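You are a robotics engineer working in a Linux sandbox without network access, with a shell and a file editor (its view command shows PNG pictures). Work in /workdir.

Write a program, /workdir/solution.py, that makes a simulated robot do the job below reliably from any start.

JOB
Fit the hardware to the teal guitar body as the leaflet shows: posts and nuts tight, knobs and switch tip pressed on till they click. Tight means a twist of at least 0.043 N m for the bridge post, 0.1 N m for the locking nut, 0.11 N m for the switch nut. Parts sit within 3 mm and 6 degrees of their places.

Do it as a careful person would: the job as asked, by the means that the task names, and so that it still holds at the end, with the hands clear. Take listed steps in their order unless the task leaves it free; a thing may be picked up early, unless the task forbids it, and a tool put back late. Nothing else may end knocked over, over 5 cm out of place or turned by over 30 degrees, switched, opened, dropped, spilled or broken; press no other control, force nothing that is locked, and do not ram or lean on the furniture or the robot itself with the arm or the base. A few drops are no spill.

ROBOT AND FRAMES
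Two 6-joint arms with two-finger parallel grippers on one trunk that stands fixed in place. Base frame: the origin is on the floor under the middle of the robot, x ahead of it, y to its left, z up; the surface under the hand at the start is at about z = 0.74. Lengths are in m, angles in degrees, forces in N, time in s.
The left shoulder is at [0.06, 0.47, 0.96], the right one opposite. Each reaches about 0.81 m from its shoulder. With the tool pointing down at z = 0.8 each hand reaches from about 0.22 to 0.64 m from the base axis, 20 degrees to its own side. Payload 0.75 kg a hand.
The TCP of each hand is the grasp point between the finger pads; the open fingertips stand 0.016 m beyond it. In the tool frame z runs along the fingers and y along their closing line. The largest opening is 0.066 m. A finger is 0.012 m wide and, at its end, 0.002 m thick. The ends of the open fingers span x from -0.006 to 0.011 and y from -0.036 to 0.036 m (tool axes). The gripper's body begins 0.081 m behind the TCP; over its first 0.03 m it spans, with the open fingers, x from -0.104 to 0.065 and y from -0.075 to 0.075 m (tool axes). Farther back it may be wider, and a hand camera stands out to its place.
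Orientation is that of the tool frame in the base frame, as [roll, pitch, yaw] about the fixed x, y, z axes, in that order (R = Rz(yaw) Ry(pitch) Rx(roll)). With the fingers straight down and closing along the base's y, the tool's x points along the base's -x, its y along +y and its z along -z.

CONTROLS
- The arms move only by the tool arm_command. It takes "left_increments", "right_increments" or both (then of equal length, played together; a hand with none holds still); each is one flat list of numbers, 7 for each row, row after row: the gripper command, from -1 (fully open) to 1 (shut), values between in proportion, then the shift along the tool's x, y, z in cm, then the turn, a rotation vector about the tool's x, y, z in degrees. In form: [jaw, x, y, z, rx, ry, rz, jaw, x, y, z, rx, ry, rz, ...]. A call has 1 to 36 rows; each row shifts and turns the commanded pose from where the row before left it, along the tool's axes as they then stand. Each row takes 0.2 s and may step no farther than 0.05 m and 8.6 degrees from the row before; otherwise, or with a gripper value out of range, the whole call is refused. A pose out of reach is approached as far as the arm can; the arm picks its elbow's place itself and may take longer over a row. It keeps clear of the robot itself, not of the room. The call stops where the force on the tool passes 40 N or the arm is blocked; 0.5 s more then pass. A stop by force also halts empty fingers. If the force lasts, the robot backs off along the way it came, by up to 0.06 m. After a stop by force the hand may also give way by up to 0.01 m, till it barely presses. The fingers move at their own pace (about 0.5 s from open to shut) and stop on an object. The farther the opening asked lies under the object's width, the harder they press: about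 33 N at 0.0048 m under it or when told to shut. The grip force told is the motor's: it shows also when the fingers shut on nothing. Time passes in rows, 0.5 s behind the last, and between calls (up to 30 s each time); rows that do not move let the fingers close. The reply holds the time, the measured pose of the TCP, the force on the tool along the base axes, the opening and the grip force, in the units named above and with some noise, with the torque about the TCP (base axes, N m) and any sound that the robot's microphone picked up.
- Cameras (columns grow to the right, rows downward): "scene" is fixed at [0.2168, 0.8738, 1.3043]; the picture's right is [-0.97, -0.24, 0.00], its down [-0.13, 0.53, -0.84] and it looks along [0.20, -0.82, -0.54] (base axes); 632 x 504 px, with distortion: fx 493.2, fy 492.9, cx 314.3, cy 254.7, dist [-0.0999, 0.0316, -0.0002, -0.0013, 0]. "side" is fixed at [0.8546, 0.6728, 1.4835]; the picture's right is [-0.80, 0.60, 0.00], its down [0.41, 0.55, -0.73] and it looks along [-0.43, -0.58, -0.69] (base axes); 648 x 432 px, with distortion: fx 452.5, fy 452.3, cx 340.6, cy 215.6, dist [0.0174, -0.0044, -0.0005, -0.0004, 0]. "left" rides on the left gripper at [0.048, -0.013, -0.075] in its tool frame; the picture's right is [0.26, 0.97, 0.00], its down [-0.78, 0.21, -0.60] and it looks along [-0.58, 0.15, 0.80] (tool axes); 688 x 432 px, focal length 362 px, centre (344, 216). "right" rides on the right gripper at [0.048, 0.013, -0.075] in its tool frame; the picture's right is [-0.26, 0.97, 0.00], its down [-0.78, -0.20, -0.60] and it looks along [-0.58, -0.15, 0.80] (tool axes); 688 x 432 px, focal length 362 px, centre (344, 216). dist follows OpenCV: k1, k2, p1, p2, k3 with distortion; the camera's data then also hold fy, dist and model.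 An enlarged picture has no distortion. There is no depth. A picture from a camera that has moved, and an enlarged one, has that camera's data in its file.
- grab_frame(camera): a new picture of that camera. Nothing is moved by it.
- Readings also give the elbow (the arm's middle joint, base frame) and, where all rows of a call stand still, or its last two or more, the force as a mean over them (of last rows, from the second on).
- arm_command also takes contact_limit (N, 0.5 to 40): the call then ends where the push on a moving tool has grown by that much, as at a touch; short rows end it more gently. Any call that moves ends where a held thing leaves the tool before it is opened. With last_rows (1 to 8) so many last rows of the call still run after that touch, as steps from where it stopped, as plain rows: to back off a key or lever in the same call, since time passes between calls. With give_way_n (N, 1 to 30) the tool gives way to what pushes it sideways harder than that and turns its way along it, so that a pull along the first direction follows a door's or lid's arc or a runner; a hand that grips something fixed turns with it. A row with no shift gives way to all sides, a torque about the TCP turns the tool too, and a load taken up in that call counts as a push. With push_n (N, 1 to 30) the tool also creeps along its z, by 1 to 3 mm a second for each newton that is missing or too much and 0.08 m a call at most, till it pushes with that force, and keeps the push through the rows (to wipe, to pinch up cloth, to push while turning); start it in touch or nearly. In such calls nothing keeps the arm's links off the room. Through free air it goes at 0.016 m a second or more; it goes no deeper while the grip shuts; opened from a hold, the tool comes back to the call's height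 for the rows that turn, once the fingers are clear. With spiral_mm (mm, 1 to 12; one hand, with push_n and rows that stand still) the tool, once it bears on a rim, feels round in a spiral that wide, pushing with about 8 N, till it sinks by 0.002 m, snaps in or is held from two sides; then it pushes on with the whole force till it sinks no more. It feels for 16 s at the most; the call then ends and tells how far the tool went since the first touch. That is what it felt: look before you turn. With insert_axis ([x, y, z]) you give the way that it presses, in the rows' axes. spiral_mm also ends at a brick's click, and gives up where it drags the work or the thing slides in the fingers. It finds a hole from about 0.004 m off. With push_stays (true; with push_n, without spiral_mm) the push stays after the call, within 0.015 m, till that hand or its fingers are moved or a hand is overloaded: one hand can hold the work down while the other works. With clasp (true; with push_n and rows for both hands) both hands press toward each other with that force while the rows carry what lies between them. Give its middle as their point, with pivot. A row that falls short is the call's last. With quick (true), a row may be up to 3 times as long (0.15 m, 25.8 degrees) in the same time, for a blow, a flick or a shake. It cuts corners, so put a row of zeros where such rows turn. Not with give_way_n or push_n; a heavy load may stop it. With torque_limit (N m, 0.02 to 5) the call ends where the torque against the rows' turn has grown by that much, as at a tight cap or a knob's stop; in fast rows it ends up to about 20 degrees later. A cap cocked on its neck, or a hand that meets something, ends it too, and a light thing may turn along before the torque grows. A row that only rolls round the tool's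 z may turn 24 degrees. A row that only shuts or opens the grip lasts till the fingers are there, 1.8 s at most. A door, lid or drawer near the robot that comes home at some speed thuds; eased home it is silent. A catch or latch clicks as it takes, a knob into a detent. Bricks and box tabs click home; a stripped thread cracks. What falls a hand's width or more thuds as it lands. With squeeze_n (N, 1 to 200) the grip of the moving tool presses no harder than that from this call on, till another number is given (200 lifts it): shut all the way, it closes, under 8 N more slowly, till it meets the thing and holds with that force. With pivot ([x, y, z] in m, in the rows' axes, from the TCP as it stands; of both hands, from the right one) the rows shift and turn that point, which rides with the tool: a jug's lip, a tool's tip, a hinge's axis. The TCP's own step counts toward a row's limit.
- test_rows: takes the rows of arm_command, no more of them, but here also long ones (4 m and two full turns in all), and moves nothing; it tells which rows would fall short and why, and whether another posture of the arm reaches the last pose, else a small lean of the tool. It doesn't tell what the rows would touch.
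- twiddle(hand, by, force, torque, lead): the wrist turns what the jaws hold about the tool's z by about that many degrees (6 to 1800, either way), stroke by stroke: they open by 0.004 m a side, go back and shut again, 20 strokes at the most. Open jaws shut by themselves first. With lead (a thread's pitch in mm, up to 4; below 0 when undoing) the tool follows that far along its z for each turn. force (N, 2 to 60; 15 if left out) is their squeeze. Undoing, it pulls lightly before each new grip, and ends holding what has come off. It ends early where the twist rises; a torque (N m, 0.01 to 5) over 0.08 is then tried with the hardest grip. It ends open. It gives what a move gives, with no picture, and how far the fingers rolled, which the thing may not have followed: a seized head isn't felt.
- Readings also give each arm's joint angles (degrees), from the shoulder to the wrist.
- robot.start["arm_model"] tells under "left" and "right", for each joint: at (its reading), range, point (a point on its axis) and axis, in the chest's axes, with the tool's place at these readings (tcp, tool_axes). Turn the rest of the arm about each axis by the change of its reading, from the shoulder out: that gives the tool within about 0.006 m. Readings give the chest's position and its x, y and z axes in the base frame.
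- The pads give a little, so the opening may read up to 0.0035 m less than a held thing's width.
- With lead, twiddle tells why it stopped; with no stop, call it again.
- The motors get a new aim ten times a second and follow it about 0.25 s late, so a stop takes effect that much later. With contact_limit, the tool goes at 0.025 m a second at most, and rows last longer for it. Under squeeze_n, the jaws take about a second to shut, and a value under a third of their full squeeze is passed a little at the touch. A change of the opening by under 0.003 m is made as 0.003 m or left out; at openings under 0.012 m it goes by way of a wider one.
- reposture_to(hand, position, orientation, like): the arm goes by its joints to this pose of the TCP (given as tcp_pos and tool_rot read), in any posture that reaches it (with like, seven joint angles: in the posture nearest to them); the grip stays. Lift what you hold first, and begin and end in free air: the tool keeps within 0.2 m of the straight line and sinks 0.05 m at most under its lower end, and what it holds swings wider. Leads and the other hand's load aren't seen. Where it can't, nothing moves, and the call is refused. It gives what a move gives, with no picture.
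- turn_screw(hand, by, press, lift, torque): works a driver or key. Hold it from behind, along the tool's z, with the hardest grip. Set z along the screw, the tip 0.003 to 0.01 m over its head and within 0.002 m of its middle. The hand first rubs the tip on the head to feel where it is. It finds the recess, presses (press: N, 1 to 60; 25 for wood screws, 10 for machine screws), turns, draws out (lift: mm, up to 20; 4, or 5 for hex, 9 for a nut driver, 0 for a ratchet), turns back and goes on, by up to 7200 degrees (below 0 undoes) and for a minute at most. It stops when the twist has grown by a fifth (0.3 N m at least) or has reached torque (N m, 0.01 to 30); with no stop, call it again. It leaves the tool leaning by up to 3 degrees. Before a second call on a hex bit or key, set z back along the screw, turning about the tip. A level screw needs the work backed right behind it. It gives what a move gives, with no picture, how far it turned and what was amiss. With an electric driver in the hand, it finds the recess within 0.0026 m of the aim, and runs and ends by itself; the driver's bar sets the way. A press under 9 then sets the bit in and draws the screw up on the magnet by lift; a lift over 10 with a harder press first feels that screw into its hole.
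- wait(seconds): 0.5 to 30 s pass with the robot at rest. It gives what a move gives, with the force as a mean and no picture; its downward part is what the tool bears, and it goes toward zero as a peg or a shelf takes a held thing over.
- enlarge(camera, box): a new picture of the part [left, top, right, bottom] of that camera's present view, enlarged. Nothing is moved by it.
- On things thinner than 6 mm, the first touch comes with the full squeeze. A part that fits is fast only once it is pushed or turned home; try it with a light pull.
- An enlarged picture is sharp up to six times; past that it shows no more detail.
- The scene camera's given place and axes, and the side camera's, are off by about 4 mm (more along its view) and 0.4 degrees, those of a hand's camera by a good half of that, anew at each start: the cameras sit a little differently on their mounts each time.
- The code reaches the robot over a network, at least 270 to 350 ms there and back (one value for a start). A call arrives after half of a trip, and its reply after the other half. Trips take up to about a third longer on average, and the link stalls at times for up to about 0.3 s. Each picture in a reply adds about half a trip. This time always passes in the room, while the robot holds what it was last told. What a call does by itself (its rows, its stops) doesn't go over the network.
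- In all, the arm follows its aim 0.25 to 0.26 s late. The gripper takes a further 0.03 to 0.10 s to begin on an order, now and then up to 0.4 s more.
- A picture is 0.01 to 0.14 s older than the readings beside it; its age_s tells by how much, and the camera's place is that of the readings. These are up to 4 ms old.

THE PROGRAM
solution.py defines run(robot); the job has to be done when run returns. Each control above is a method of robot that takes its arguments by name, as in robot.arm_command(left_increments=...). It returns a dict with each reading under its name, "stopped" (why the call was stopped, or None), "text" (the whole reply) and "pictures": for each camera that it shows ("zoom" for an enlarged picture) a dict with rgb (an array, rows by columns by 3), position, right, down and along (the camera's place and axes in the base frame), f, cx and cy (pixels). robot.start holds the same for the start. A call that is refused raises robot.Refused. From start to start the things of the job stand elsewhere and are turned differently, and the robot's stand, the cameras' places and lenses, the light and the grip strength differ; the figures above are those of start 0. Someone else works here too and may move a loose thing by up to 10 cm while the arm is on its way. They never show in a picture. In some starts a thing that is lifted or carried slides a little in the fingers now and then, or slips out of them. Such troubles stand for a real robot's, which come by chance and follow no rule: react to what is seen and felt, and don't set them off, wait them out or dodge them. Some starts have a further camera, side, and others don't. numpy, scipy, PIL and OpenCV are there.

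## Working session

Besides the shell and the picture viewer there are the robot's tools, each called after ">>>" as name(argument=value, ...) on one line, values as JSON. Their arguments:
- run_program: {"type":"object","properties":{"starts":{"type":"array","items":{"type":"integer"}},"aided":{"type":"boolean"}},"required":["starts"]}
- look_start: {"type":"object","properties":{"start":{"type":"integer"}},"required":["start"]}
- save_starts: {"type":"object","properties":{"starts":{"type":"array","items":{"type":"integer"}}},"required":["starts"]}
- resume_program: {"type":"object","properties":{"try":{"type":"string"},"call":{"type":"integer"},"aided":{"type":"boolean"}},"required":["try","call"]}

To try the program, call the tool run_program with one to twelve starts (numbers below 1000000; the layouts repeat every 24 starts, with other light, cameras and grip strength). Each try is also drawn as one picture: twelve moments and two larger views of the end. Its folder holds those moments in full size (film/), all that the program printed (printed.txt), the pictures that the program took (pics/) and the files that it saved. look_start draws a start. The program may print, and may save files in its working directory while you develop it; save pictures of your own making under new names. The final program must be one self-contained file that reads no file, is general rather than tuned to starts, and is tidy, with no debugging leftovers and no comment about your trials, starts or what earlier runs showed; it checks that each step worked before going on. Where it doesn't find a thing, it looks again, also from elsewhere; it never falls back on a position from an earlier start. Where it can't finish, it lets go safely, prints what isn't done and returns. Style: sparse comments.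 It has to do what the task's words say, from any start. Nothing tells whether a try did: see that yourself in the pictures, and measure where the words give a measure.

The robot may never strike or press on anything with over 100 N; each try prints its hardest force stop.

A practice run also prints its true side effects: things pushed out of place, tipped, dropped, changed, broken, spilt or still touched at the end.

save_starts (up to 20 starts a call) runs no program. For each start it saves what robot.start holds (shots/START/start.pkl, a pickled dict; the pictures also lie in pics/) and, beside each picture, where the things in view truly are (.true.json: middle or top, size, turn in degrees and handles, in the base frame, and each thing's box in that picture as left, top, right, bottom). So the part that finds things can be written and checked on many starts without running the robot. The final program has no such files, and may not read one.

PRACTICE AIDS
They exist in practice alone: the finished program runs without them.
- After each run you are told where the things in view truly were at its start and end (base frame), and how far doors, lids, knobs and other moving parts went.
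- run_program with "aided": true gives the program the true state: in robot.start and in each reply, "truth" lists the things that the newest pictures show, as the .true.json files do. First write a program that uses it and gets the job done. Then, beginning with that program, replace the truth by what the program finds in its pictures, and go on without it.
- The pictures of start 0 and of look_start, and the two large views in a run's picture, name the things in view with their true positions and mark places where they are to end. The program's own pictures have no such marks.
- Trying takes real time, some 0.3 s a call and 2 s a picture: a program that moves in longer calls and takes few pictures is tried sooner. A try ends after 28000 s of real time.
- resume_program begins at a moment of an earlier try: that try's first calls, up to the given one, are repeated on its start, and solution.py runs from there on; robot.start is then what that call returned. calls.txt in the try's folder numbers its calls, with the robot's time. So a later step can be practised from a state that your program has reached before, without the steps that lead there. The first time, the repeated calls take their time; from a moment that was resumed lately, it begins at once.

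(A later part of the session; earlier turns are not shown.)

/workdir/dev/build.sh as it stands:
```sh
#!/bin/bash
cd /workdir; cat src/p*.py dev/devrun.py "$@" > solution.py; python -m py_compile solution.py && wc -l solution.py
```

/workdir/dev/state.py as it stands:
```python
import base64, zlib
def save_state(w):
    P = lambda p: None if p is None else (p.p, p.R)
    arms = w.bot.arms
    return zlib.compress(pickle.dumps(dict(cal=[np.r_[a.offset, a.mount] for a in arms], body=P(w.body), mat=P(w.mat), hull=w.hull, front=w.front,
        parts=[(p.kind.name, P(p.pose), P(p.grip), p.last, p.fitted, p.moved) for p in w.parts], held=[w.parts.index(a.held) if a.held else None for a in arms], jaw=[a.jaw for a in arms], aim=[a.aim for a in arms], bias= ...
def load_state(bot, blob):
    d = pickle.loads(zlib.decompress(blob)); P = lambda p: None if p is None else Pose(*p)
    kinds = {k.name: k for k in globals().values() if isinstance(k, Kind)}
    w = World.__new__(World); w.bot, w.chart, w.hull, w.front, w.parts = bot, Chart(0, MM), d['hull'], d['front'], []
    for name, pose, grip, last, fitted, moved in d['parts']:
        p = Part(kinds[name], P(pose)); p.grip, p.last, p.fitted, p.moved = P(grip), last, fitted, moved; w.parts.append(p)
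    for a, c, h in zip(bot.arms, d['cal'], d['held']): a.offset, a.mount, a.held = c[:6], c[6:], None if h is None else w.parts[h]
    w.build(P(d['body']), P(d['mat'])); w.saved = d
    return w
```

```bash
cd /workdir; grep -v nudge runs/023_start9/out.txt | cut -c1-190 | sed -n 20,170p
```

```text
[207 339s] switch nut (array([538.08, 366.54, 761.34]), 0)
[207 339s] ===== KNOBS
[207 339s]   plan 0s (left, P[570.9 402.6 750.4] tilt 0.2 yaw -10.8, P[ 3.3  0.  18.4] tilt 180.0 yaw 180.0, Place(P[411.6 254.  792.3] tilt 0.0 yaw 0.3), 0.03305) knob
[208 363s]     travel 24s  left q[ 8. 43. 73.  0. 61. -2.] open 39.1 sq 0
[209 363s]     spot 0s (P[570.9 402.6 750.6] tilt 0.2 yaw -11.3, 0.8375) s0 was P[570.9 402.6 750.4] tilt 0.2 yaw -10.8
[210 365s]     set_yaw 2s  miss [0.52 0.17 1.77] turn [ 0.04  0.14 -0.21]
[218 376s]     home 11s  miss [-1.26  0.23 -0.52]
[221 380s]     check_load 0s 0.7368 s1 grip [ 1.38 -0.05  2.47] axis [ 0.01 -0.   -1.  ] q[ 8. 44. 73.  1. 62. -2.] open 23.5 sq 33
[221 380s]   pick 41s  
[222 383s]         travel 4s  left q[33. 26. 98.  1. 54.  4.] open 23.5 sq 33
[223 383s]       aim_by 4s [-0.02 -0.23  0.  ] s2
[224 383s]       check_load 0s 0.7219 s3 grip [ 1.42 -0.04  2.56] axis [ 0. -0. -1.] q[33. 26. 98.  1. 54.  4.] open 23.5 sq 33
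[225 386s]       set_yaw 3s  miss [-1.95  2.61 -0.9 ] turn [0.29 0.51 0.17]
[229 392s]       home 6s  miss [0.2  0.29 0.26]
[232 396s]       sink 4s 5.685e-05 
[232 396s]     put 16s [-0.02 -0.23  0.  ] 
[235 400s]    >> arm_command heard: snap
[236 401s]     press 5s True 
[237 402s]     let_go 1s  
[239 405s]     spot 0s (P[411.5 254.  792.6] tilt 0.0 yaw -30.0, 0.8195) s4 was P[411.6 253.8 792.3] tilt 0.0 yaw -30.0
[239 405s]   set_down 25s  
[239 405s] fit_part 66s  
[239 405s] ===== KNOBS
[239 405s]   plan 0s (left, P[353.5 450.7 750.5] tilt 0.5 yaw 0.7, P[ 3.3  0.  18.4] tilt 180.0 yaw 180.0, Place(P[375.8 215.8 792.3] tilt 0.0 yaw 0.3), 0.1217) knob
[240 409s]     travel 4s  left q[  4.  11. 132.   1.  35.   6.] open 38.6 sq 0
[241 409s]     spot 0s (P[353.3 450.5 750.7] tilt 0.5 yaw 0.7, 0.8255) s5 was P[353.5 450.7 750.5] tilt 0.5 yaw 0.7
[242 411s]     set_yaw 2s  miss [-0.28 -0.19 -0.81] turn [-0.12  0.19 -0.16]
[247 419s]     home 7s  miss [-0.34 -0.98 -0.06]
[250 422s]     check_load 0s 0.7556 s6 grip [ 0.65 -0.07  1.63] axis [-0.01  0.   -1.  ] q[  3.  12. 132.   1.  35.   5.] open 23.7 sq 33
[250 422s]   pick 17s  
[251 426s]         travel 4s  left q[ 40.  24. 102.   0.  52.  -4.] open 23.7 sq 33
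[252 426s]       aim_by 4s [-0.1   0.08  0.  ] s7
[253 426s]       check_load 0s 0.7291 s8 grip [ 0.6  -0.07  1.73] axis [-0.  0. -1.] q[ 40.  24. 102.   0.  52.  -4.] open 23.7 sq 33
[254 429s]       set_yaw 3s  miss [-1.85  0.99 -3.27] turn [0.26 0.34 0.02]
[263 441s]       home 12s  miss [-0.02  0.15 -0.51]
[266 445s]       sink 4s -0.0001023 
[266 445s]     put 23s [-0.1   0.08  0.  ] 
[270 450s]    >> arm_command heard: snap
[271 451s]     press 6s True 
[272 453s]     let_go 1s  
[274 456s]     spot 0s (P[375.9 216.  792.6] tilt 0.0 yaw -44.9, 0.792) s9 was P[375.7 215.9 792.3] tilt 0.0 yaw -45.0
[274 456s]   set_down 34s  
[274 456s] fit_part 51s  
[274 456s] ===== KNOBS
[274 456s]   plan 0s (left, P[331.3 369.6 748. ] tilt 38.2 yaw -33.2, P[ 8.1  0.  16.1] tilt 157.5 yaw 180.0, Place(P[368.1 164.7 792.3] tilt 0.0 yaw 0.3), 1.451) knob
[275 460s]     travel 4s  left q[ 38.   8. 140. -41.  30.  53.] open 38.6 sq 0
[276 460s]     spot 0s (P[330.7 369.2 747.9] tilt 38.2 yaw -35.9, 0.7674) s10 was P[331.3 369.6 748. ] tilt 38.2 yaw -33.2
[277 462s]     set_yaw 2s  miss [-1.95  2.01 -1.06] turn [ 0.23  0.1  -0.15]
[284 474s]     home 11s  miss [ 0.69  0.27 -0.24]
[287 477s]     check_load 0s 0.705 s11 grip [-1.48 -0.04  2.4 ] axis [ 0.33  0.   -0.94] q[ 35.   9. 143. -48.  25.  55.] open 23.7 sq 33
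[287 477s]   pick 21s  
[288 482s]         travel 5s  left q[44. 43. 71. -0. 84. -0.] open 23.7 sq 33
[289 482s]       aim_by 5s [-0.02  0.12  0.  ] s12
[290 482s]       check_load 0s 0.7087 s13 grip [-1.24  0.    2.75] axis [ 0.32  0.   -0.95] q[44. 43. 71. -0. 84. -0.] open 23.7 sq 33
[291 485s]       set_yaw 3s  miss [-1.12  0.37 -1.35] turn [0.33 0.24 0.16]
[295 491s]       home 6s  miss [ 0.43  0.1  -0.  ]
[299 496s]       sink 5s -0.0002196 
[299 496s]     put 19s [-0.02  0.12  0.  ] 
[303 501s]    >> arm_command heard: snap
[304 502s]     press 6s True 
[305 503s]     let_go 1s  
[307 506s]     spot 0s (P[368.  164.8 792.3] tilt 0.0 yaw -45.3, 0.7685) s14 was P[368.1 164.9 792.3] tilt 0.0 yaw -45.0
[307 506s]   set_down 29s  
[307 506s] fit_part 51s  
[307 506s] ===== KNOBS
[307 506s]   plan 0s (left, P[296.8 461.4 740.3] tilt 0.1 yaw -3.3, P[ 6.9  0.  18.3] tilt 165.0 yaw 180.0, Place(P[388.4 116.9 792.3] tilt 0.0 yaw 0.3), 0.3306) knob
[308 512s]     travel 5s  left q[  2.  14. 132.  -0.  47.   1.] open 38.9 sq 0
[309 512s]     spot 0s (P[296.4 461.  740.4] tilt 0.1 yaw -6.3, 0.7661) s15 was P[296.8 461.4 740.3] tilt 0.1 yaw -3.3
[310 514s]     set_yaw 2s  miss [-3.47 -0.65 -0.85] turn [0.1  0.59 0.03]
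[314 520s]     home 6s  miss [-0.3   0.16  0.31]
[317 524s]     check_load 0s 0.6972 s16 grip [-0.45 -0.08  2.61] axis [ 0.27  0.   -0.96] q[  3.  15. 132.  -1.  46.  -1.] open 23.1 sq 33
[317 524s]   pick 17s  
[318 528s]         travel 4s  left q[46. 50. 55.  1. 88.  2.] open 23.1 sq 34
[319 528s]       aim_by 4s [-0.28 -0.1   0.  ] s17
[320 528s]       check_load 0s 0.7779 s18 grip [-0.39 -0.07  2.78] axis [ 0.27 -0.   -0.96] q[46. 50. 55.  1. 88.  2.] open 23.1 sq 34
[321 531s]       set_yaw 3s  miss [-0.82  2.06 -2.56] turn [0.38 0.35 0.27]
[325 537s]       home 6s  miss [-0.17 -0.35  0.78]
[329 542s]       sink 5s 0.005989 
[332 547s]         travel 2s  left q[45. 50. 56.  1. 88.  1.] open 23.1 sq 33
[333 547s]       aim_by 2s [0. 0. 0.] s19
[334 547s]       check_load 0s 0.7604 s20 grip [-0.36 -0.07  2.76] axis [ 0.27 -0.   -0.96] q[45. 50. 56.  1. 88.  1.] open 23.1 sq 33
[335 550s]       set_yaw 3s  miss [-0.76  1.02 -0.76] turn [ 0.54  0.32 -0.06]
[338 555s]       home 4s  miss [-0.19  0.26  0.04]
[341 559s]       sink 4s -0.0006171 
[341 559s]     put 35s [0. 0. 0.] 
[345 564s]    >> arm_command heard: snap
[346 565s]     press 6s True 
[347 566s]     let_go 1s  
[349 569s]     spot 0s (P[388.2 116.9 792.3] tilt 0.0 yaw -44.8, 0.7943) s21 was P[388.4 116.9 792.3] tilt 0.0 yaw -45.0
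[349 569s]   set_down 46s  
[349 569s] fit_part 63s  
[349 569s] ===== TIPS
[349 569s]   plan 0s (left, P[470.8 479.4 754.8] tilt 86.7 yaw -0.4, P[13.5  0.   4.8] tilt 97.5 yaw 180.0, Place(P[420.2  12.  794. ] tilt 90.0 yaw 180.0), 4.723) switch tip
[350 578s]     travel 8s  left q[ -2.  24. 110.   1.  40.  -1.] open 23.1 sq 0
[351 578s]     spot 0s (P[470.2 478.  755. ] tilt 86.7 yaw 1.9, 0.746) s22 was P[470.8 479.4 754.8] tilt 86.7 yaw -0.4
[352 580s]     set_yaw 2s  miss [-1.35 -0.85 -0.87] turn [0.   0.33 0.55]
[355 585s]     home 5s  miss [0.56 0.65 0.39]
[358 588s]     check_load 0s 0.5675 s23 grip [-7.65  0.01 -3.98] axis [ 0.99 -0.   -0.12] q[ -1.  24. 111.   0.  39.   3.] open 8.2 sq 32
[358 588s]   pick 19s  
[359 594s]         travel 6s  left q[55. 53. 53. -5. 69. 57.] open 8.2 sq 33
[359 594s]       aim_by 6s [0. 0. 0.] s23
[360 594s]       check_load 0s 0.7607 s24 grip [-7.34 -0.1  -4.9 ] axis [ 0.99 -0.   -0.11] q[55. 53. 53. -5. 69. 57.] open 8.2 sq 33
[361 596s]       set_yaw 2s  miss [-0.58 -1.93  3.19] turn [-0.21 -0.08 -0.26]
[362 597s]       home 2s  miss [ 0.68  1.71 -0.62]
[363 599s]       sink 2s 0.001816 
[363 599s]     put 11s [0. 0. 0.] 
[364 600s]     let_go 1s  
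[366 603s]     spot 0s (P[421.9  12.8 794.2] tilt 90.0 yaw 63.3, 0.7507) s25 was P[420.2  12.  794. ] tilt 90.0 yaw 63.4
[366 603s]   set_down 15s  
[366 603s]   plan 0s (right, P[421.9  12.8 794.2] tilt 90.0 yaw 179.9, P[-7.6  0.  17.1] tilt 142.5 yaw 180.0, Place(P[563.6 -80.1 802.3] tilt 0.0 yaw 0.3), 2.743) switch tip
[367 609s]       travel 6s  left q[  5. -10.  94.   0.  85.   0.] open 23.1 sq 0
[368 615s]     travel 12s  right q[ 69.  48.  74. -63.  55. -72.] open 23.1 sq 0
[369 615s]     spot 0s (P[422.1  12.2 794.2] tilt 90.0 yaw -179.8, 0.8098) s26 was P[421.9  12.8 794.2] tilt 90.0 yaw 179.9
[370 617s]     set_yaw 2s  miss [ 0.56 -0.24  1.21] turn [-0.15 -0.2   0.14]
[373 622s]     home 4s  miss [-0.6   0.7   0.64]
[376 625s]     check_load 0s 0.7445 s27 grip [-0.46  0.02  0.68] axis [-0.62  0.   -0.79] q[ 68.  48.  75. -63.  54. -73.] open 8.0 sq 33
[376 625s]   pick 23s  
[377 632s]         travel 6s  right q[ 28.  48.  66.  40.  44. -68.] open 8.0 sq 33
[378 632s]       aim_by 6s [0.37 0.47 0.  ] s28
[379 632s]       check_load 0s 0.7522 s29 grip [-0.29 -0.08 -0.03] axis [-0.61 -0.   -0.79] q[ 28.  48.  66.  40.  44. -68.] open 8.0 sq 33
[380 634s]       set_yaw 3s  miss [1.16 0.41 1.89] turn [ 0.06 -0.26  0.01]
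[382 637s]       home 3s  miss [-0.32 -0.3  -0.19]
[385 641s]       sink 4s 0.00704 
[388 645s]         travel 2s  right q[ 29.  48.  66.  39.  44. -67.] open 8.0 sq 33
[389 645s]       aim_by 2s [0.46 0.4  0.  ] s30
[390 645s]       check_load 0s 0.7631 s31 grip [-0.11 -0.03 -0.49] axis [-0.62 -0.   -0.79] q[ 29.  48.  66.  39.  44. -67.] open 8.0 sq 33
[391 648s]       set_yaw 3s  miss [0.17 1.69 2.28] turn [ 0.25 -0.1   0.19]
[398 657s]       home 9s  miss [-0.55 -0.14 -0.78]
[400 660s]       sink 3s 0.01041 
[403 664s]         travel 2s  right q[ 29.  48.  66.  39.  44. -68.] open 8.0 sq 33
[404 664s]       aim_by 2s [0.54 0.79 0.  ] s32
[405 664s]       check_load 0s 0.7765 s33 grip [-0.03 -0.01 -0.64] axis [-0.62 -0.   -0.78] q[ 29.  48.  66.  39.  44. -68.] open 8.0 sq 33
[406 667s]       set_yaw 2s  miss [-1.07  0.35 -0.23] turn [0.17 0.62 0.01]
[416 680s]       home 13s  miss [ 0.56 -0.58  0.59]
[421 686s]       sink 7s 0.0002775 
[421 686s]     put 61s [0.54 0.79 0.  ] 
[435 704s]     press 18s False 
[436 705s]     let_go 1s  
[438 708s]     spot 0s (P[560.4 -81.6 802.3] tilt 0.0 yaw 75.0, 0.3117) s34 was P[564.1 -79.3 802.3] tilt 0.0 yaw 75.0
[438 708s]   set_down 83s  
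[439 713s]       travel 4s  right q[  27.   50.   53.   26.   68. -147.] open 23.1 sq 0
[441 720s]       travel 7s  right q[24. 44. 69. 41. 52. 57.] open 23.1 sq 0
[443 724s]       travel 4s  right q[ 53.  52.  40. -22.  80. 153.] open 23.1 sq 0
[444 724s]     examine 16s  
[444 724s]   search 16s  
[444 724s]   plan 0s (right, P[568.2 -66.4 789.7] tilt 2.9 yaw 56.8, P[-0.9  0.  24.3] tilt 157.5 yaw 180.0, Place(P[563.6 -80.1 802.3] tilt 0.0 yaw 0.3), 1.654) switch tip
[445 730s]     travel 6s  right q[ 36.  57.  41.   7.  63. -21.] open 23.1 sq 0
[446 730s]     spot 0s (P[567.6 -65.7 789.7] tilt 2.9 yaw 55.9, 0.6829) s38 was P[568.2 -66.4 789.7] tilt 2.9 yaw 56.8
[447 732s]     set_yaw 2s  miss [3.04 0.3  3.63] turn [ 0.71 -0.44 -0.29]
[450 737s]     home 5s  miss [1.32 0.87 2.34]
[453 740s]     check_load 0s 0.6664 s39 grip [2.53 0.01 4.29] axis [-0.35 -0.   -0.94] q[ 36.  57.  41.   7.  63. -20.] open 8.0 sq 33
```

```bash
cd /workdir; cat src/p7_find.py; cat dev/ov.py dev/mk.py
```

```text
# ---------------------------------------------------------------- finding the parts

def unexplained(world, chart, on_body):
    """Cells of the bench, or of the body, where nothing is known to lie."""
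    outline = world.body @ (BODY_OUTLINE * MM)
    free = chart.inside(outline, -4 * MM) if on_body else ~chart.inside(outline, 0.004)
    for part in world.parts:
        if part.pose is not None:
            free &= ~chart.inside(footprint(part.kind.shape, part.pose), 4 * MM)
    free[:chart.index((world.front - 0.015, 0))[0]] = False
    return free


def find_flat(world, kind, pictures, z):
    """The best match for a flat part that lies at height z."""
    shape = kind.shape
    chart = Chart(z + shape.curves[0][0][2] * MM, 2 * MM, (0.2, -0.8), (0.88, 0.6)).gather(pictures)
    chart.tensor *= unexplained(world, chart, z > world.table + 0.03)[..., None]
    found = [(None, 0.)]
    for pose in chart.seek(Drawn(shape.curves[0]), z, 8, kind.turns):
        views = best_views(pictures, pose.p, 5)
        for shift in (0, -4 * MM, 4 * MM):
            ways = level_freedom(0.004, 0.0004, 3)
            found.append(fit(views, shape, pose + pose.R[:, 0] * shift, ways, (2, 1.4, 1, 0.7, 0.5), 1.5 * MM)[:2])
        if max(match for _, match in found) > 0.5:
            break
    return max(found, key=lambda f: f[1])


def specks(world, pictures, on_body):
    """Places where something small may lie, the clearest first."""
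    chart = Chart(world.body.p[2] + 6 * MM if on_body else world.mat.p[2] + 2 * MM, 1.5 * MM).gather(pictures)
    a, b, c = cv2.split(cv2.GaussianBlur(chart.tensor, (0, 0), 3.3))
    tall = cv2.dilate(cv2.morphologyEx(np.uint8(world.hull > world.table + 0.03), cv2.MORPH_OPEN, disc(5)), disc(3))
    free = unexplained(world, chart, on_body)
    if not on_body:
        free &= (cv2.resize(tall, chart.shape[::-1]) == 0) & ~chart.inside(world.body @ (BODY_OUTLINE * MM), 0.018)
    known = [pose @ (np.array(at) * MM) for pose, things in ((world.mat, MAT_SOLIDS), (world.body, FIXTURES)) for _, at in things]
    found = [chart.point(at) for at in peaks((a + c) / 2 - np.hypot((a - c) / 2, b), 6, 0.1) if free[at]]
    found = [X for X in found if min(norm((X - there)[:2]) for there in known) > 5 * MM]
    return [np.r_[X[:2], world.support(X) + 6 * MM] for X in found]


def lying(shape, tilt, yaw):
    """The pose of a turned shape with its middle over the origin and its lowest point on the origin's level."""
    R = about(2, rad(yaw)) @ about(1, rad(tilt))
    middle = R @ UP * shape.height / 2
    return Pose((-middle[0], -middle[1], -(shape.corners @ R[2]).min()), R)


def any_way(shift, angle):
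    return freedom(*[('shift', way, shift) for way in np.eye(3)], *[('turn', way, angle) for way in np.eye(3)])


def guesses(world, kind, pictures, X, reach):
    """The best poses near X for a small part, by the edges that it would explain, the best first."""
    shape, low = kind.shape, min(world.support(X + 0.022 * heading(a)) for a in range(0, 360, 30))
    high = max(world.support(X + 0.012 * heading(a)) for a in range(0, 360, 30))
    uneven = 0 < high - low < 0.015
    levels = np.linspace(low, high, 6) if uneven else np.unique([low, world.support(X), high])
    steps = np.arange(-reach, reach, 0.6 * MM)
    grid = np.stack(np.meshgrid(X[0] + steps, X[1] + steps, levels), -1).reshape(-1, 3)
    views = []
    for picture in pictures:
        small = picture.shrunk(0.6 * MM / picture.grain(X))
        shifts = np.round(small.project(grid) - small.project(X)).astype(int)
        r = min(abs(shifts).max(), 48)
        views.append((small, r, tuple(np.clip(shifts + r, 0, 2 * r).T[::-1])))
    found = []
    for tilt in sorted({*kind.rests, *(range(0, 181, 15) if uneven else ())}):
        for yaw in np.linspace(0, 360, 1 + int(22 * np.sin(rad(tilt))), endpoint=False):
            pose, total = lying(shape, tilt, yaw), 0
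            for small, r, cells in views:
                _, uv, n = outline_in(small, shape, pose + X, 1.5 * MM)
                total = total + scores(small, uv, n, r)[cells] - 0.25 * len(uv)
            found.append((total.max(), pose + grid[total.argmax()]))
    return sorted(found, key=lambda f: -f[0])


def identify(world, kinds, pictures, X, reach=0.015):
    """For each kind its best pose near X, with the length of the edges that this explains and their match."""
    found = []
    for kind in kinds:
        for _, pose in guesses(world, kind, pictures, X, reach)[:3]:
            middle = pose @ (UP * kind.shape.height / 2)
            pose, match, _ = fit(pictures, kind.shape, pose, any_way(2 * MM, 10), (0.9, 0.6, 0.4, 0.3), MM, middle)
            length = np.mean([p.sees(outline_in(p, kind.shape, pose, MM)[0]).sum() for p in pictures])
            found.append(((match - 0.4) * length, match, kind, pose))
    return sorted(found, key=lambda f: -f[0])


def missing(world, kind=None):
    held = [arm.held for arm in world.bot.arms]
    return [p for p in world.parts if p.pose is None and p not in held and kind in (None, p.kind)]


def examine(world, spots):
    """Takes a close look at these places and assigns the small parts that show there."""
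    kinds = list(dict.fromkeys(part.kind for part in missing(world) if part.kind.round))
    found = [f for X, pictures in zip(spots, close_ups(world, spots, 0.027)) if pictures for f in identify(world, kinds, pictures, X)]
    for length, _, kind, pose in sorted(found, key=lambda f: -f[0]):
        middle = pose @ (UP * kind.shape.height / 2)
        if length > 4 and missing(world, kind) and not taken(world, middle, 0.):
            part = min(missing(world, kind), key=lambda part: 1 if part.last is None else norm(part.last - middle))
            part.pose = pose + UP * max(world.table - (pose @ kind.shape.corners)[:, 2].min(), 0)
            world.clear_away(kind.shape, pose)
    world.build(world.body, world.mat)


def taken(world, X, margin):
    return any(norm(part.middle() - X) < part.kind.shape.radius + margin for part in world.parts if part.pose is not None and part.kind.round)


def hunt(world, pictures, near=None):
    """Seeks all missing parts in wide pictures."""
    for part in missing(world):
        for z in () if part.kind.round else np.array([14 * MM] * (part.kind is GUARDS) + [0, BODY_DEPTH]) + world.table:
            pose, match = find_flat(world, part.kind, pictures, z)
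            if match > 0.4:
                part.pose = pose
                world.clear_away(part.kind.shape, pose)
                break
    world.build(world.body, world.mat)
    small = lambda: sum(part.kind.round for part in missing(world))
    spots = specks(world, pictures, False) + specks(world, pictures, True) if small() else []
    if near is None:
        spots.sort(key=lambda X: not -0.13 < (world.mat.inv @ X)[1] < 0.2 or X[2] > world.table + 0.03)
    else:
        spots = [X for X in spots if norm(X - near) < 0.2]
        spots.sort(key=lambda X: norm(X - near) > 0.12)
    for _ in range(5):
        spots, batch = [X for X in spots if not taken(world, X, 8 * MM)], []
        for X in spots:
            if len(batch) < small() + 2 and all(norm(X - other) > 0.02 for other in batch):
                batch.append(X)
        if not batch or not small():
            break
        examine(world, batch)
        spots = [X for X in spots if min(norm(X - other) for other in batch) > 0.008]


def search(world, part):
    """Finds a lost part: where it was last seen, round there, then all over the bench."""
    bot = world.bot
    if part.last is not None:
        X = np.r_[part.last[:2], world.support(part.last) + 6 * MM]
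        if part.kind.round:
            examine(world, [X])
        if part.pose is None:
            arm, around = bot.nearer(X), [X + 0.08 * heading(a) for a in range(0, 360, 60)] + [X]
            hunt(world, [arm.look() for _ in visit(arm, around, 0.02, 4, (0.22, 0.3), world.obstacles(), stops=8)], X)
    if part.pose is None:
        for arm in bot.arms:
            travel(arm, PARK, world.obstacles())
        hunt(world, sweep(bot.left) + sweep(bot.right))
    require(part.pose is not None, 'the %s is nowhere to be seen' % part.kind.name)


def take_bearings(world, prior):
    """Calibrates both arms finely on close-ups of the fixtures."""
    marks = [(0, shape, at) for shape, at in FIXTURES] + [(1, shape, at) for shape, at in MAT_MARKS]
    poses, pictures, sightings = (world.body, world.mat), [], []
    targets = [poses[thing] @ (np.array(at) * MM + UP * 5 * MM) for thing, _, at in marks]
    halves = [0.045 if shape is CAVITY else 0.024 for _, shape, _ in marks]
    for arm in world.bot.arms:
        for chosen in visit(arm, targets, halves, 3, (0.12, 0.19), world.obstacles(), 3, 10):
            for k in chosen:
                (thing, shape, at), picture = marks[k], arm.look(targets[k], halves[k])
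                seen = sighting(picture, shape, at, poses[thing])
                if seen:
                    picture.rgb, picture.levels = None, {}
                    pictures.append(picture)
                    sightings.append((thing, *seen))
    require(len(sightings) > 20, 'the fixtures of the body do not show')
    poses, miss = calibrate_finely(world.bot.arms, pictures, sightings, poses, prior)
    require(miss < MM, 'the cameras do not agree')
    world.build(*poses)


def survey(bot):
    for arm in bot.arms:
        arm.relax()
        arm.move([PARK])
    pictures = sweep(bot.left) + sweep(bot.right)
    prior, top = calibrate_roughly(bot.arms, pictures), BENCH + BODY_DEPTH
    things = [(shape, Chart(z, cell).gather(pictures).seek(shape, z, 1)[0]) for shape, z, cell in ((BODY, top, 4 * MM), (MAT, BENCH + MAT_DEPTH, 3 * MM))]
    world = World(bot, *calibrate_on(bot.arms, pictures, things, top, prior, (5, 4, 3, 2, 1.5, 1, 0.7, 0.5)), pictures)
    take_bearings(world, prior)
    counts = {GUARDS: 1, RINGS: 2, PICKUPS: 2, TAILPIECES: 1, BRIDGES: 1, POSTS: 2, SPACERS: 2, NUTS: 2, KNOBS: 4, TIPS: 1}
    world.parts = [Part(kind) for kind, count in counts.items() for _ in range(count)]
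    world.parts += [Part(kind, world.mat @ Pose(np.array(at) * MM)) for kind, (_, at) in zip((WASHERS, SWITCH_NUTS), MAT_MARKS[2:])]
    hunt(world, [picture.arm.place_picture(picture) for picture in pictures])
    return world
# ov.py RUN cols scale idx...   (idx 'n' raw with r suffix)
exec(open('/workdir/dev/off.py').read())
def shape_of(n): return Above(shape_of(n[0]),n[1]) if isinstance(n,tuple) else globals()[n]
def load_shot(run,i):
    s=pickle.load(open(run+'/shots.pkl','rb'))[i]; f=glob.glob('%s/s%03d_*'%(run,i))[0]
    p=Picture(cv2.imread(f)[:,:,::-1].copy(),s['f'],s['c'],Pose(s['p'],s['R'])); p.__dict__.update({k:v for k,v in s.items() if k not in('p','R','tool')}); p.tool=Pose(*s['tool']); return p
if __name__=='__main__':
    run='/workdir/runs/'+sys.argv[1]; ims=[]
    for a in sys.argv[4:]:
        i=int(a.rstrip('r')); p=load_shot(run,i); im=draw(p); im=np.uint8(255*(im/255)**.7); t=''
        if p.__dict__.get('fits') and not a.endswith('r'):
            f=max(p.fits,key=lambda f:f[3]); t='%.2f %.2f'%(f[3],f[4])
            if f[0]: draw(p,shape_of(f[0]),Pose(f[1],f[2]),im,step=1.2e-3)
            cs,_=cv2.findContours(p.free(),cv2.RETR_LIST,cv2.CHAIN_APPROX_SIMPLE); cv2.drawContours(im,cs,-1,(255,0,255),1)
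        cv2.putText(im,'%d %s %s'%(i,p.name,t),(5,20),0,.7,(0,255,255),2); ims.append(im)
    grid(ims,int(sys.argv[2]),float(sys.argv[3]))
# usage: mk.py LIMIT driver.py 7:POSTS,POSTS 16:KNOBS ...
import sys,pickle,base64,os,subprocess,numpy as np
T={};S={}
for a in sys.argv[3:]:
    n,t=a.split(':')[:2]; n=int(n); st=pickle.load(open('/workdir/shots/%d/start.pkl'%n,'rb'))
    T[tuple(np.round(st['pictures']['scene']['position'],3).tolist())]=(n,t.split(','))
    f=a.split(':')[2] if a.count(':')>1 else '/workdir/states/%d.bin'%n
    if os.path.exists(f): S[n]=base64.b64encode(open(f,'rb').read()).decode()
open('/tmp/tasks.py','w').write('\nLIMIT=%s\nTASKS=%r\nSTATES=%r\n'%(sys.argv[1],T,S))
subprocess.run(['/workdir/dev/build.sh','dev/state.py',*sys.argv[2].split(','),'/tmp/tasks.py'])
```

```bash
cd /workdir; grep -v nudge runs/023_start9/out.txt | cut -c1-170 | sed -n 171,260p | grep -v "travel\|set_yaw"; python dev/ov.py 023_start9 3 0.7 28 28r 29 32 33 34r
```

```text
[453 740s]   pick 16s  
[455 743s]       aim_by 2s [0.14 0.1  0.  ] s40
[456 743s]       check_load 0s 0.7571 s41 grip [2.58 0.03 4.13] axis [-0.35 -0.   -0.94] q[36. 51. 53.  4. 55. -9.] open 8.0 sq 33
[459 748s]       home 3s  miss [-0.21  0.04 -0.14]
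[462 752s]       sink 4s 0.006738 
[466 756s]       aim_by 2s [0.66 0.12 0.  ] s42
[467 756s]       check_load 0s 0.7447 s43 grip [2.96 0.04 3.66] axis [-0.37 -0.   -0.93] q[36. 52. 51.  4. 57. -9.] open 8.0 sq 33
[472 764s]       home 6s  miss [ 0.49 -0.05  0.97]
[475 768s]       sink 4s 0.004359 
[479 773s]       aim_by 2s [0.72 0.61 0.  ] s44
[480 773s]       check_load 0s 0.7049 s45 grip [ 4.07 -0.09  3.58] axis [-0.52  0.   -0.85] q[36. 51. 54.  5. 54. -9.] open 8.2 sq 33
[485 781s]       home 5s  miss [ 0.04 -0.55  0.71]
[487 784s]       sink 3s 0.006467 
[491 788s]       aim_by 2s [0.93 0.64 0.  ] s46
[492 788s]       check_load 0s 0.7829 s47 grip [4.55 0.02 2.46] axis [-0.52  0.   -0.85] q[ 36.  44.  69.   8.  35. -13.] open 8.2 sq 33
[507 809s]       home 18s  miss [0.2  0.52 0.29]
[509 812s]       sink 2s 0.005017 
[513 816s]       aim_by 2s [0.75 0.42 0.  ] s48
[514 816s]       check_load 0s 0.8178 s49 grip [5.15 0.1  1.53] axis [-0.55 -0.   -0.83] q[ 36.  45.  69.   9.  35. -13.] open 8.2 sq 33
[523 830s]       home 11s  miss [-0.65  0.4   0.13]
[525 832s]       sink 3s 0.007687 
[527 835s]     put TROUBLE the switch tip does not go onto its place
[527 835s]   set_down TROUBLE the switch tip does not go onto its place
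[529 839s]   recover 4s  
[529 839s]   plan 0s (right, None, P[-2.8 -0.1 19.6] tilt 146.6 yaw 179.9, Place(P[563.6 -80.1 802.3] tilt 0.0 yaw 0.3), 1.219) switch tip
[531 841s]       aim_by 2s [0.63 0.59 0.  ] s50
[532 841s]       check_load 0s 0.79 s51 grip [5.35 0.12 1.32] axis [-0.55 -0.   -0.83] q[ 32.  46.  68.  24.  38. -40.] open 8.2 sq 33
[535 846s]       home 3s  miss [-0.03 -0.42 -0.38]
[537 849s]       sink 3s 0.007725 
[541 853s]       aim_by 2s [0.7  0.66 0.  ] s52
[542 853s]       check_load 0s 0.8125 s53 grip [5.39 0.11 1.26] axis [-0.55  0.   -0.83] q[ 32.  46.  67.  25.  38. -41.] open 8.2 sq 33
[545 859s]       home 3s  miss [-0.38 -0.2   0.05]
[549 864s]       sink 6s 0.007908 
[553 869s]       aim_by 2s [0.78 0.73 0.  ] s54
[554 869s]       check_load 0s 0.8366 s55 grip [5.41 0.13 1.19] axis [-0.55  0.   -0.83] q[ 33.  46.  67.  24.  38. -41.] open 8.2 sq 33
[559 877s]       home 5s  miss [-0.38  0.36  0.39]
[562 880s]       sink 4s 0.007178 
[566 885s]       aim_by 2s [0.99 0.66 0.  ] s56
[567 885s]       check_load 0s 0.5905 s57 grip [6.03 0.1  0.18] axis [-0.59 -0.   -0.81] q[ 32.  46.  67.  24.  38. -41.] open 8.2 sq 33
[573 894s]       home 7s  miss [ 0.39 -0.11 -0.  ]
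[576 898s]       sink 4s 0.006999 
[580 903s]       aim_by 2s [1.27 0.81 0.  ] s58
[581 903s]       check_load 0s 0.7843 s59 grip [ 7.22  0.13 -0.92] axis [-0.74  0.   -0.67] q[ 32.  45.  70.  28.  35. -45.] open 8.2 sq 33
[585 910s]       home 4s  miss [ 0.29 -0.04  0.51]
[588 914s]       sink 4s 0.007025 
[590 917s]     put TROUBLE the switch tip does not go onto its place
[590 917s]   set_down TROUBLE the switch tip does not go onto its place
[592 920s]   recover 4s  
[592 920s]   plan 0s (right, None, P[-4.4 -0.1 18.2] tilt 132.3 yaw -180.0, Place(P[328.    0.  740.3] tilt 0.0 yaw 0.0), 2.466) switch tip
[593 928s]       aim_by 8s [0. 0. 0.] s59
[594 928s]       check_load 0s 0.9044 s60 grip [ 7.9   0.1  -1.69] axis [-0.77  0.   -0.64] q[ 75.  49.  81. -60.  54. 116.] open 8.2 sq 33
[597 933s]       home 3s  miss [-1.01  0.61 -0.45]
[607 946s]       sink 13s 0.001218 
[607 946s]     put 26s [0. 0. 0.] 
[608 948s]     let_go 1s  
[610 951s]     spot 0s (P[328.    1.4 740.3] tilt 0.0 yaw -0.0, 0.829) s61 was P[328.    0.  740.3] tilt 0.0 yaw 0.0
[610 951s]   set_down 30s  
[610 951s]   plan 0s (right, P[328.    1.4 740.3] tilt 0.0 yaw 15.0, P[-2.9  0.  22. ] tilt 157.5 yaw 180.0, Place(P[563.6 -80.1 802.3] tilt 0.0 yaw 0.3), 0.8091) switch 
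[612 955s]     spot 0s (P[328.5   1.3 740.4] tilt 0.0 yaw 15.0, 0.7961) s62 was P[328.    1.4 740.3] tilt 0.0 yaw 15.0
[617 963s]     home 6s  miss [ 0.15 -1.08 -0.37]
[620 967s]     check_load 0s 0.7376 s63 grip [3.26 0.08 5.01] axis [-0.39 -0.   -0.92] q[ 66.  41.  84. -25.  43.  69.] open 8.2 sq 33
[620 967s]   pick 16s  
[622 971s]       aim_by 4s [0.97 0.67 0.  ] s64
[623 971s]       check_load 0s 0.7466 s65 grip [3.57 0.1  4.95] axis [-0.4  -0.   -0.92] q[ 36.  50.  56.   5.  51. -10.] open 8.2 sq 33
```

View /workdir/pics/t.png

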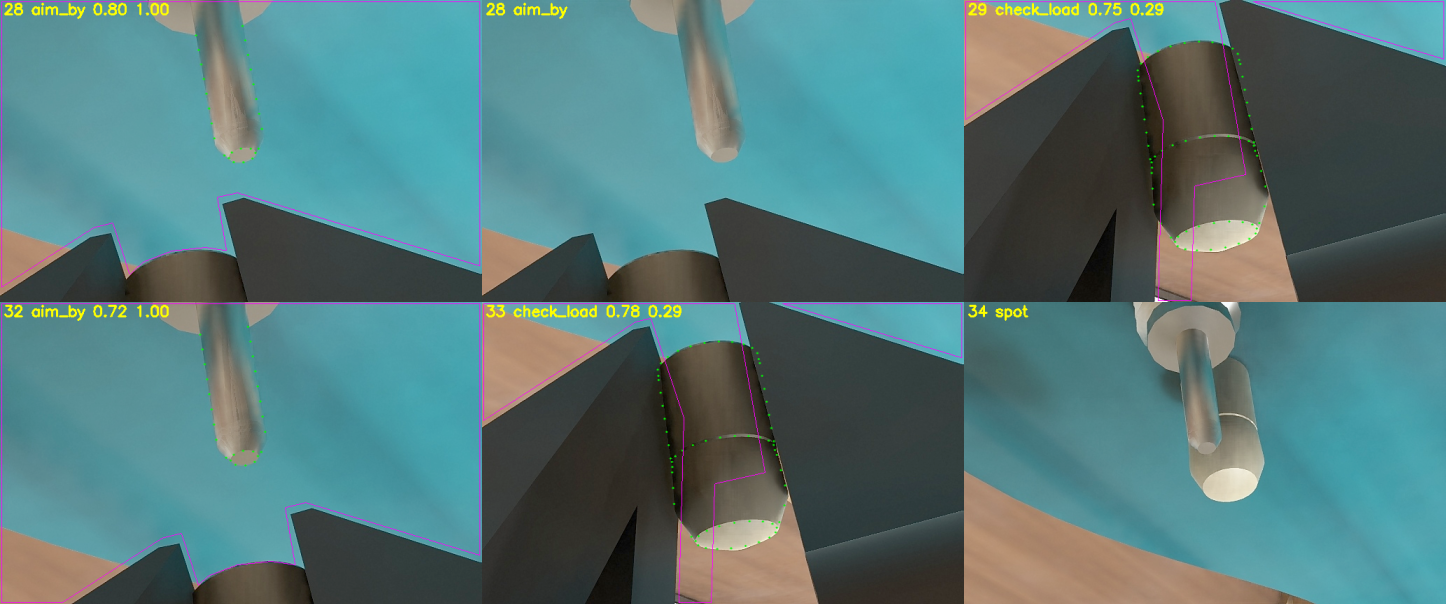

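```bash
cd /workdir; awk -F'[][ ]' '{n=$2+0} n>=380 && n<=436' runs/023_start9/out.txt | cut -c1-170 | sed 's/  */ /g'
```

```text
[380 634s] set_yaw 3s miss [1.16 0.41 1.89] turn [ 0.06 -0.26 0.01]
[381 636s] nudge [ 1.23 0.43 -4.3 ] got [ 1.21 0.56 -3.89] strain [ 0.07 0.01 -0.13] F [-3.8 -2.4 0.6]
[382 637s] nudge [ 0.02 -0.13 -1.71] got [ 0.34 0.17 -1.52] strain [-0.01 0.04 0.01] F [-2.7 -2.4 1.7]
[382 637s] home 3s miss [-0.32 -0.3 -0.19]
[383 638s] nudge [-0.32 -0.3 -2.5 ] got [ 0.05 0.22 -1.11] strain [ 0.18 0.15 -0.39] F [-6.4 -4. 3.1]
[384 640s] nudge [-0.37 -0.52 -2.5 ] got [ 0.06 -0.05 0.04] strain [ 0.05 -0.28 -2.7 ] F [-5. -3.6 5.3]
[385 641s] nudge [-0. -0. -2.5] got [ 0.15 0.05 -0.07] strain [ 0.12 -0.55 -5.22] F [-7.8 -5.6 7.3]
[385 641s] sink 4s 0.00704 
[388 645s] travel 2s right q[ 29. 48. 66. 39. 44. -67.] open 8.0 sq 33
[389 645s] aim_by 2s [0.46 0.4 0. ] s30
[390 645s] check_load 0s 0.7631 s31 grip [-0.11 -0.03 -0.49] axis [-0.62 -0. -0.79] q[ 29. 48. 66. 39. 44. -67.] open 8.0 sq 33
[391 648s] set_yaw 3s miss [0.17 1.69 2.28] turn [ 0.25 -0.1 0.19]
[392 649s] nudge [ 0.17 1.76 -4.09] got [-0.89 0.87 -5.74] strain [0.17 0.3 0.09] F [-5. -3.6 0.5]
[393 651s] nudge [1.05 0.89 0.55] got [ 0.59 0.08 -0.27] strain [-0.03 0.71 0.3 ] F [-8.8 -6.1 2.5]
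[394 652s] nudge [0.46 0.81 0.82] got [-0.01 0.09 0. ] strain [0.15 1.09 0.26] F [-5.5 -4.5 2.1]
[395 653s] nudge [0.47 0.72 0.82] got [ 0.13 0.02 -0.09] strain [0.6 1.84 0.76] F [-4.9 -5.6 4.9]
[396 654s] nudge [0.35 0.7 0.91] got [-0.01 0.09 0. ] strain [0.92 2.38 0.97] F [-5.5 -4.7 3.9]
[397 656s] nudge [0.36 0.61 0.91] got [2.01 5.78 2.9 ] strain [-0.2 -0.01 -0.05] F [-4.9 -2.8 0.7]
[398 657s] nudge [-1.65 -5.17 -2. ] got [-1.09 -5.03 -1.21] strain [-0.14 -0.03 -0.05] F [-2.7 -1.3 -0.1]
[398 657s] home 9s miss [-0.55 -0.14 -0.78]
[399 658s] nudge [-0.55 -0.14 -2.5 ] got [0.53 0.22 1.25] strain [ 0. -0.02 -0.02] F [-2.5 -0.7 -0.5]
[400 660s] nudge [-1.09 -0.36 -2.5 ] got [0.78 0.19 0.38] strain [-2.19 -0.9 -3.13] F [ 4.3 2.6 -1.2]
[400 660s] sink 3s 0.01041 
[403 664s] travel 2s right q[ 29. 48. 66. 39. 44. -68.] open 8.0 sq 33
[404 664s] aim_by 2s [0.54 0.79 0. ] s32
[405 664s] check_load 0s 0.7765 s33 grip [-0.03 -0.01 -0.64] axis [-0.62 -0. -0.78] q[ 29. 48. 66. 39. 44. -68.] open 8.0 sq 33
[406 667s] set_yaw 2s miss [-1.07 0.35 -0.23] turn [0.17 0.62 0.01]
[407 668s] nudge [-1.23 0.39 -5.37] got [-3.66 -0.9 -8.33] strain [0.89 0.11 0.3 ] F [1.7 0.6 1.7]
[408 670s] nudge [2.43 1.29 0.6 ] got [3.11 2.07 1.38] strain [ 0.04 -0.01 -0.08] F [-5.7 -3.2 0.9]
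[409 671s] nudge [-0.68 -0.78 -0.77] got [ 0.66 -1.59 -1.27] strain [0.03 0. 0.01] F [-4.3 -1.9 1.4]
[410 672s] nudge [-1.34 0.81 0.5 ] got [-0.57 -0.24 0.04] strain [-0.96 1.66 0.4 ] F [-1.9 -1.5 -0.7]
[411 673s] nudge [-0.77 1.05 0.45] got [-2.18 2.67 0.35] strain [0.06 0.03 0.09] F [-2. -2.2 -0.4]
[412 675s] nudge [ 1.41 -1.62 0.1 ] got [ 2.31 -2.93 0.83] strain [0. 0. 0.] F [-2.2 -0.9 0.5]
[413 676s] nudge [-0.9 1.31 -0.73] got [-2.04 2.35 -0.03] strain [0.67 0.01 0.15] F [-1.5 -1.6 -0.1]
[414 677s] nudge [ 1.13 -1.04 -0.7 ] got [ 1.81 -2.2 -1.23] strain [ 0.15 -0.01 -0.02] F [ 2.7 1.6 -0.2]
[415 678s] nudge [-0.67 1.16 0.53] got [ 0.3 -0.22 -0.12] strain [-1.2 2.01 0.06] F [ 2. -0.1 0.7]
[416 680s] nudge [-0.97 1.38 0.65] got [-1.54 1.96 0.06] strain [0.03 0.46 0.08] F [ 0.1 -1.9 0.1]
[416 680s] home 13s miss [ 0.56 -0.58 0.59]
[417 681s] nudge [ 0.56 -0.58 -2.5 ] got [0.25 2.29 0.24] strain [-1.19 -0.69 -1.84] F [3.2 2.2 0.9]
[418 682s] nudge [ 0. -0. -2.5] got [-0.68 1.89 -1.26] strain [-1.37 -0.76 -2.01] F [2.1 1.7 1.5]
[419 684s] nudge [ 0. -0. -2.5] got [-0.73 0.06 -3.03] strain [ 0.13 -0. 0.03] F [-1.5 -0.4 1.4]
[420 685s] nudge [ 1.72 -4.82 -3.66] got [ 0.13 -0.01 -2.17] strain [ 1.67 -4.86 -2.08] F [0.6 1.4 2.7]
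[421 686s] nudge [ 0. -0. -1.49] got [-0.18 0.23 -0.91] strain [ 2.03 -4.86 -2.46] F [1.5 1.4 2.1]
[421 686s] sink 7s 0.0002775 
[421 686s] put 61s [0.54 0.79 0. ] 
[435 704s] press 18s False 
[436 705s] let_go 1s 
```

```bash
cd /workdir; grep -v nudge runs/023_start18/out.txt | grep -v "travel\|set_yaw" | cut -c1-170 | sed 's/  */ /g' | sed -n 20,100p
```

```text
[207 336s] switch nut (array([541.99, 212.95, 759.77]), 0)
[207 336s] ===== WASHERS
[207 336s] plan 0s (left, P[484. 213. 758.6] tilt 180.0 yaw 149.9, P[ -3.3 0. -14.7] tilt 0.0 yaw 0.0, Place(P[404. 0. 789.] tilt 0.0 yaw 0.0), 5.357) switch was
[209 363s] spot 0s (P[484. 213.1 758.3] tilt 180.0 yaw 149.9, 0.8322) s0 was P[484. 213. 758.6] tilt 180.0 yaw 149.9
[212 368s] home 3s miss [ 0.66 -0.95 -0.57]
[215 372s] check_load 0s 0.847 s1 grip [-0.52 0.5 -1.24] axis [-0. -0. 1.] q[31. 40. 79. -0. 61. 3.] open 31.8 sq 10
[215 372s] pick 36s 
[216 378s] aim_by 6s [0. 0. 0.] s1
[217 378s] check_load 0s 0.8127 s2 grip [-0.59 0.49 -1.19] axis [-0. -0. 1.] q[ 54. 56. 43. -1. 80. -94.] open 31.8 sq 11
[219 382s] home 2s miss [ 0.72 -0.45 0.67]
[220 383s] sink 1s 0.001356 
[220 383s] put 11s [0. 0. 0.] 
[221 384s] let_go 1s 
[223 387s] spot 0s (P[402.9 0.6 791.1] tilt 180.0 yaw 29.9, 0.8089) s3 was P[404. 0. 790.8] tilt 180.0 yaw 30.0
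[223 387s] set_down 15s 
[223 387s] plan 0s (right, P[402.9 0.6 791.1] tilt 180.0 yaw -15.1, P[ -3.3 0. -14.7] tilt 0.0 yaw 0.0, Place(P[ 564.4 -234.4 789. ] tilt 0.0 yaw -0.1), 2.939) sw
[226 402s] spot 0s (P[403. 0.3 790.8] tilt 180.0 yaw -15.1, 0.8375) s4 was P[402.9 0.6 791.1] tilt 180.0 yaw -15.1
[229 408s] home 3s miss [-0.16 0.63 0.43]
[232 412s] check_load 0s 0.7202 s5 grip [-4.04 -0.38 -2.26] axis [ 0.02 -0. 1. ] q[ 54. 56. 42. 1. 81. -111.] open 31.8 sq 10
[232 412s] pick 25s 
[234 418s] aim_by 6s [0.22 0.28 0. ] s6
[235 418s] check_load 0s 0.8337 s7 grip [-4.21 -0.46 -1.94] axis [ 0.01 -0. 1. ] q[24. 50. 51. 2. 77. -6.] open 31.8 sq 10
[239 426s] home 4s miss [-0.11 -0.49 -0.1 ]
[247 436s] sink 10s 0.0008202 
[247 436s] put 24s [0.22 0.28 0. ] 
[248 438s] let_go 2s 
[250 441s] spot 0s (P[ 565.3 -234.3 791.2] tilt 180.0 yaw -150.1, 0.7614) s8 was P[ 564.7 -234.1 790.8] tilt 180.0 yaw -150.1
[250 441s] set_down 29s 
[250 441s] fit_part 105s 
[250 441s] ===== SWITCH_NUTS
[250 441s] plan 0s (left, P[542. 213. 762.8] tilt 180.0 yaw 149.9, P[ -1.2 0. -12.9] tilt 7.5 yaw 0.0, Place(P[404. 0. 789.] tilt 0.0 yaw 0.0), 2.176) switch nut
[253 452s] spot 0s (P[542. 213.1 762.6] tilt 180.0 yaw 149.9, 0.7627) s9 was P[542. 213. 762.8] tilt 180.0 yaw 149.9
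[256 458s] home 3s miss [-0.16 0.04 -0.16]
[259 461s] check_load 0s 0.6462 s10 grip [ 0.17 0.35 -4.45] axis [0.15 0. 0.99] q[28. 43. 72. 0. 56. 0.] open 17.7 sq 29
[259 461s] pick 21s 
[260 465s] aim_by 4s [0. 0. 0.] s10
[261 465s] check_load 0s 0.7435 s11 grip [ 0.15 0.34 -4.46] axis [0.16 0. 0.99] q[54. 49. 57. 1. 65. -4.] open 17.7 sq 30
[263 469s] home 2s miss [-0.04 -1.17 0.07]
[264 470s] sink 1s 0.002423 
[264 470s] put 9s [0. 0. 0.] 
[265 472s] let_go 1s 
[267 474s] spot 0s (P[404.8 -0.5 795. ] tilt 180.0 yaw 120.0, 0.7613) s12 was P[404. 0. 795.] tilt 180.0 yaw 120.0
[267 474s] set_down 13s 
[267 474s] plan 0s (right, P[404.8 -0.5 789. ] tilt 0.0 yaw 60.0, P[ 1.2 0. 18.9] tilt 172.5 yaw 180.0, Place(P[ 564.4 -234.4 790.8] tilt 0.0 yaw -0.1), 0.8074) swi
[270 485s] spot 0s (P[404.3 -0.3 789.1] tilt 0.0 yaw 60.0, 0.7187) s13 was P[404.8 -0.5 789. ] tilt 0.0 yaw 60.0
[277 495s] home 8s miss [0.29 1.21 1.59]
[280 499s] check_load 0s 0.7752 s14 grip [-1.11 -0.38 0.14] axis [-0.12 0. -0.99] q[53. 50. 56. 2. 67. -7.] open 17.4 sq 30
[280 499s] pick 24s 
[282 503s] aim_by 4s [0. 0. 0.] s15
[283 503s] check_load 0s 0.8459 s16 grip [-1.06 -0.39 0.11] axis [-0.12 0. -0.99] q[ 22. 49. 54. 8. 78. -99.] open 17.4 sq 30
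[286 509s] home 3s miss [ 0.04 -0.03 -0.56]
[288 512s] sink 2s 0.005709 
[292 516s] aim_by 2s [-0.35 0. 0. ] s17
[293 516s] check_load 0s 0.8567 s18 grip [-1.3 -0.39 0.07] axis [-0.11 0. -0.99] q[ 22. 49. 54. 8. 77. -99.] open 17.4 sq 30
[297 524s] home 4s miss [-0.64 -0.31 -0.86]
[298 525s] sink 1s 0.005903 
[302 530s] aim_by 2s [-2.46 -0.79 0. ] s19
[303 530s] check_load 0s 0.8507 s20 grip [-1.28 -0.39 0.1 ] axis [-0.1 0. -0.99] q[ 22. 49. 54. 8. 78. -99.] open 17.4 sq 30
[305 534s] home 2s miss [-0.38 -0.32 -0.54]
[307 537s] sink 3s 0.005665 
[311 542s] aim_by 2s [-3.08 -1.12 0. ] s21
[312 542s] check_load 0s 0.8429 s22 grip [-1.54 -0.38 0.11] axis [-0.1 0. -1. ] q[ 22. 49. 54. 7. 77. -99.] open 17.4 sq 30
[314 546s] home 1s miss [ 0.33 0.27 -0.69]
[316 549s] sink 3s 0.005797 
[320 554s] aim_by 2s [0. 0. 0.] s23
[321 554s] check_load 0s 0.8462 s24 grip [-1.78 -0.38 0.19] axis [-0.09 0.01 -1. ] q[ 23. 49. 54. 7. 77. -99.] open 17.4 sq 30
[324 560s] home 3s miss [0.28 0.24 0.3 ]
[326 562s] sink 3s 0.004888 
[328 566s] put TROUBLE the switch nut does not go onto its place
[328 566s] set_down TROUBLE the switch nut does not go onto its place
[330 569s] recover 4s 
[330 569s] plan 0s (right, None, P[ 0. 0.2 16.7] tilt 174.9 yaw -179.7, Place(P[ 564.4 -234.4 790.8] tilt 0.0 yaw -0.1), 0.4604) switch nut
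[332 571s] aim_by 2s [0. 0. 0.] s25
[333 571s] check_load 0s 0.8356 s26 grip [-1.85 -0.4 0.29] axis [-0.09 0.01 -1. ] q[ 23. 49. 54. 7. 77. -98.] open 17.4 sq 30
[334 575s] >> arm_command stops so far: 1, the hardest at 40 N | stopped in row 6 (right hand): the force on the tool passed its limit at 40 N (the readings are from a
[335 576s] >> reposture_to stops so far: 1, the hardest at 40 N
[335 576s] put TROUBLE the arm was stopped
[335 576s] set_down TROUBLE the arm was stopped
[336 577s] >> reposture_to stops so far: 1, the hardest at 40 N
[337 580s] >> arm_command stops so far: 1, the hardest at 40 N
[337 580s] recover 4s 
```

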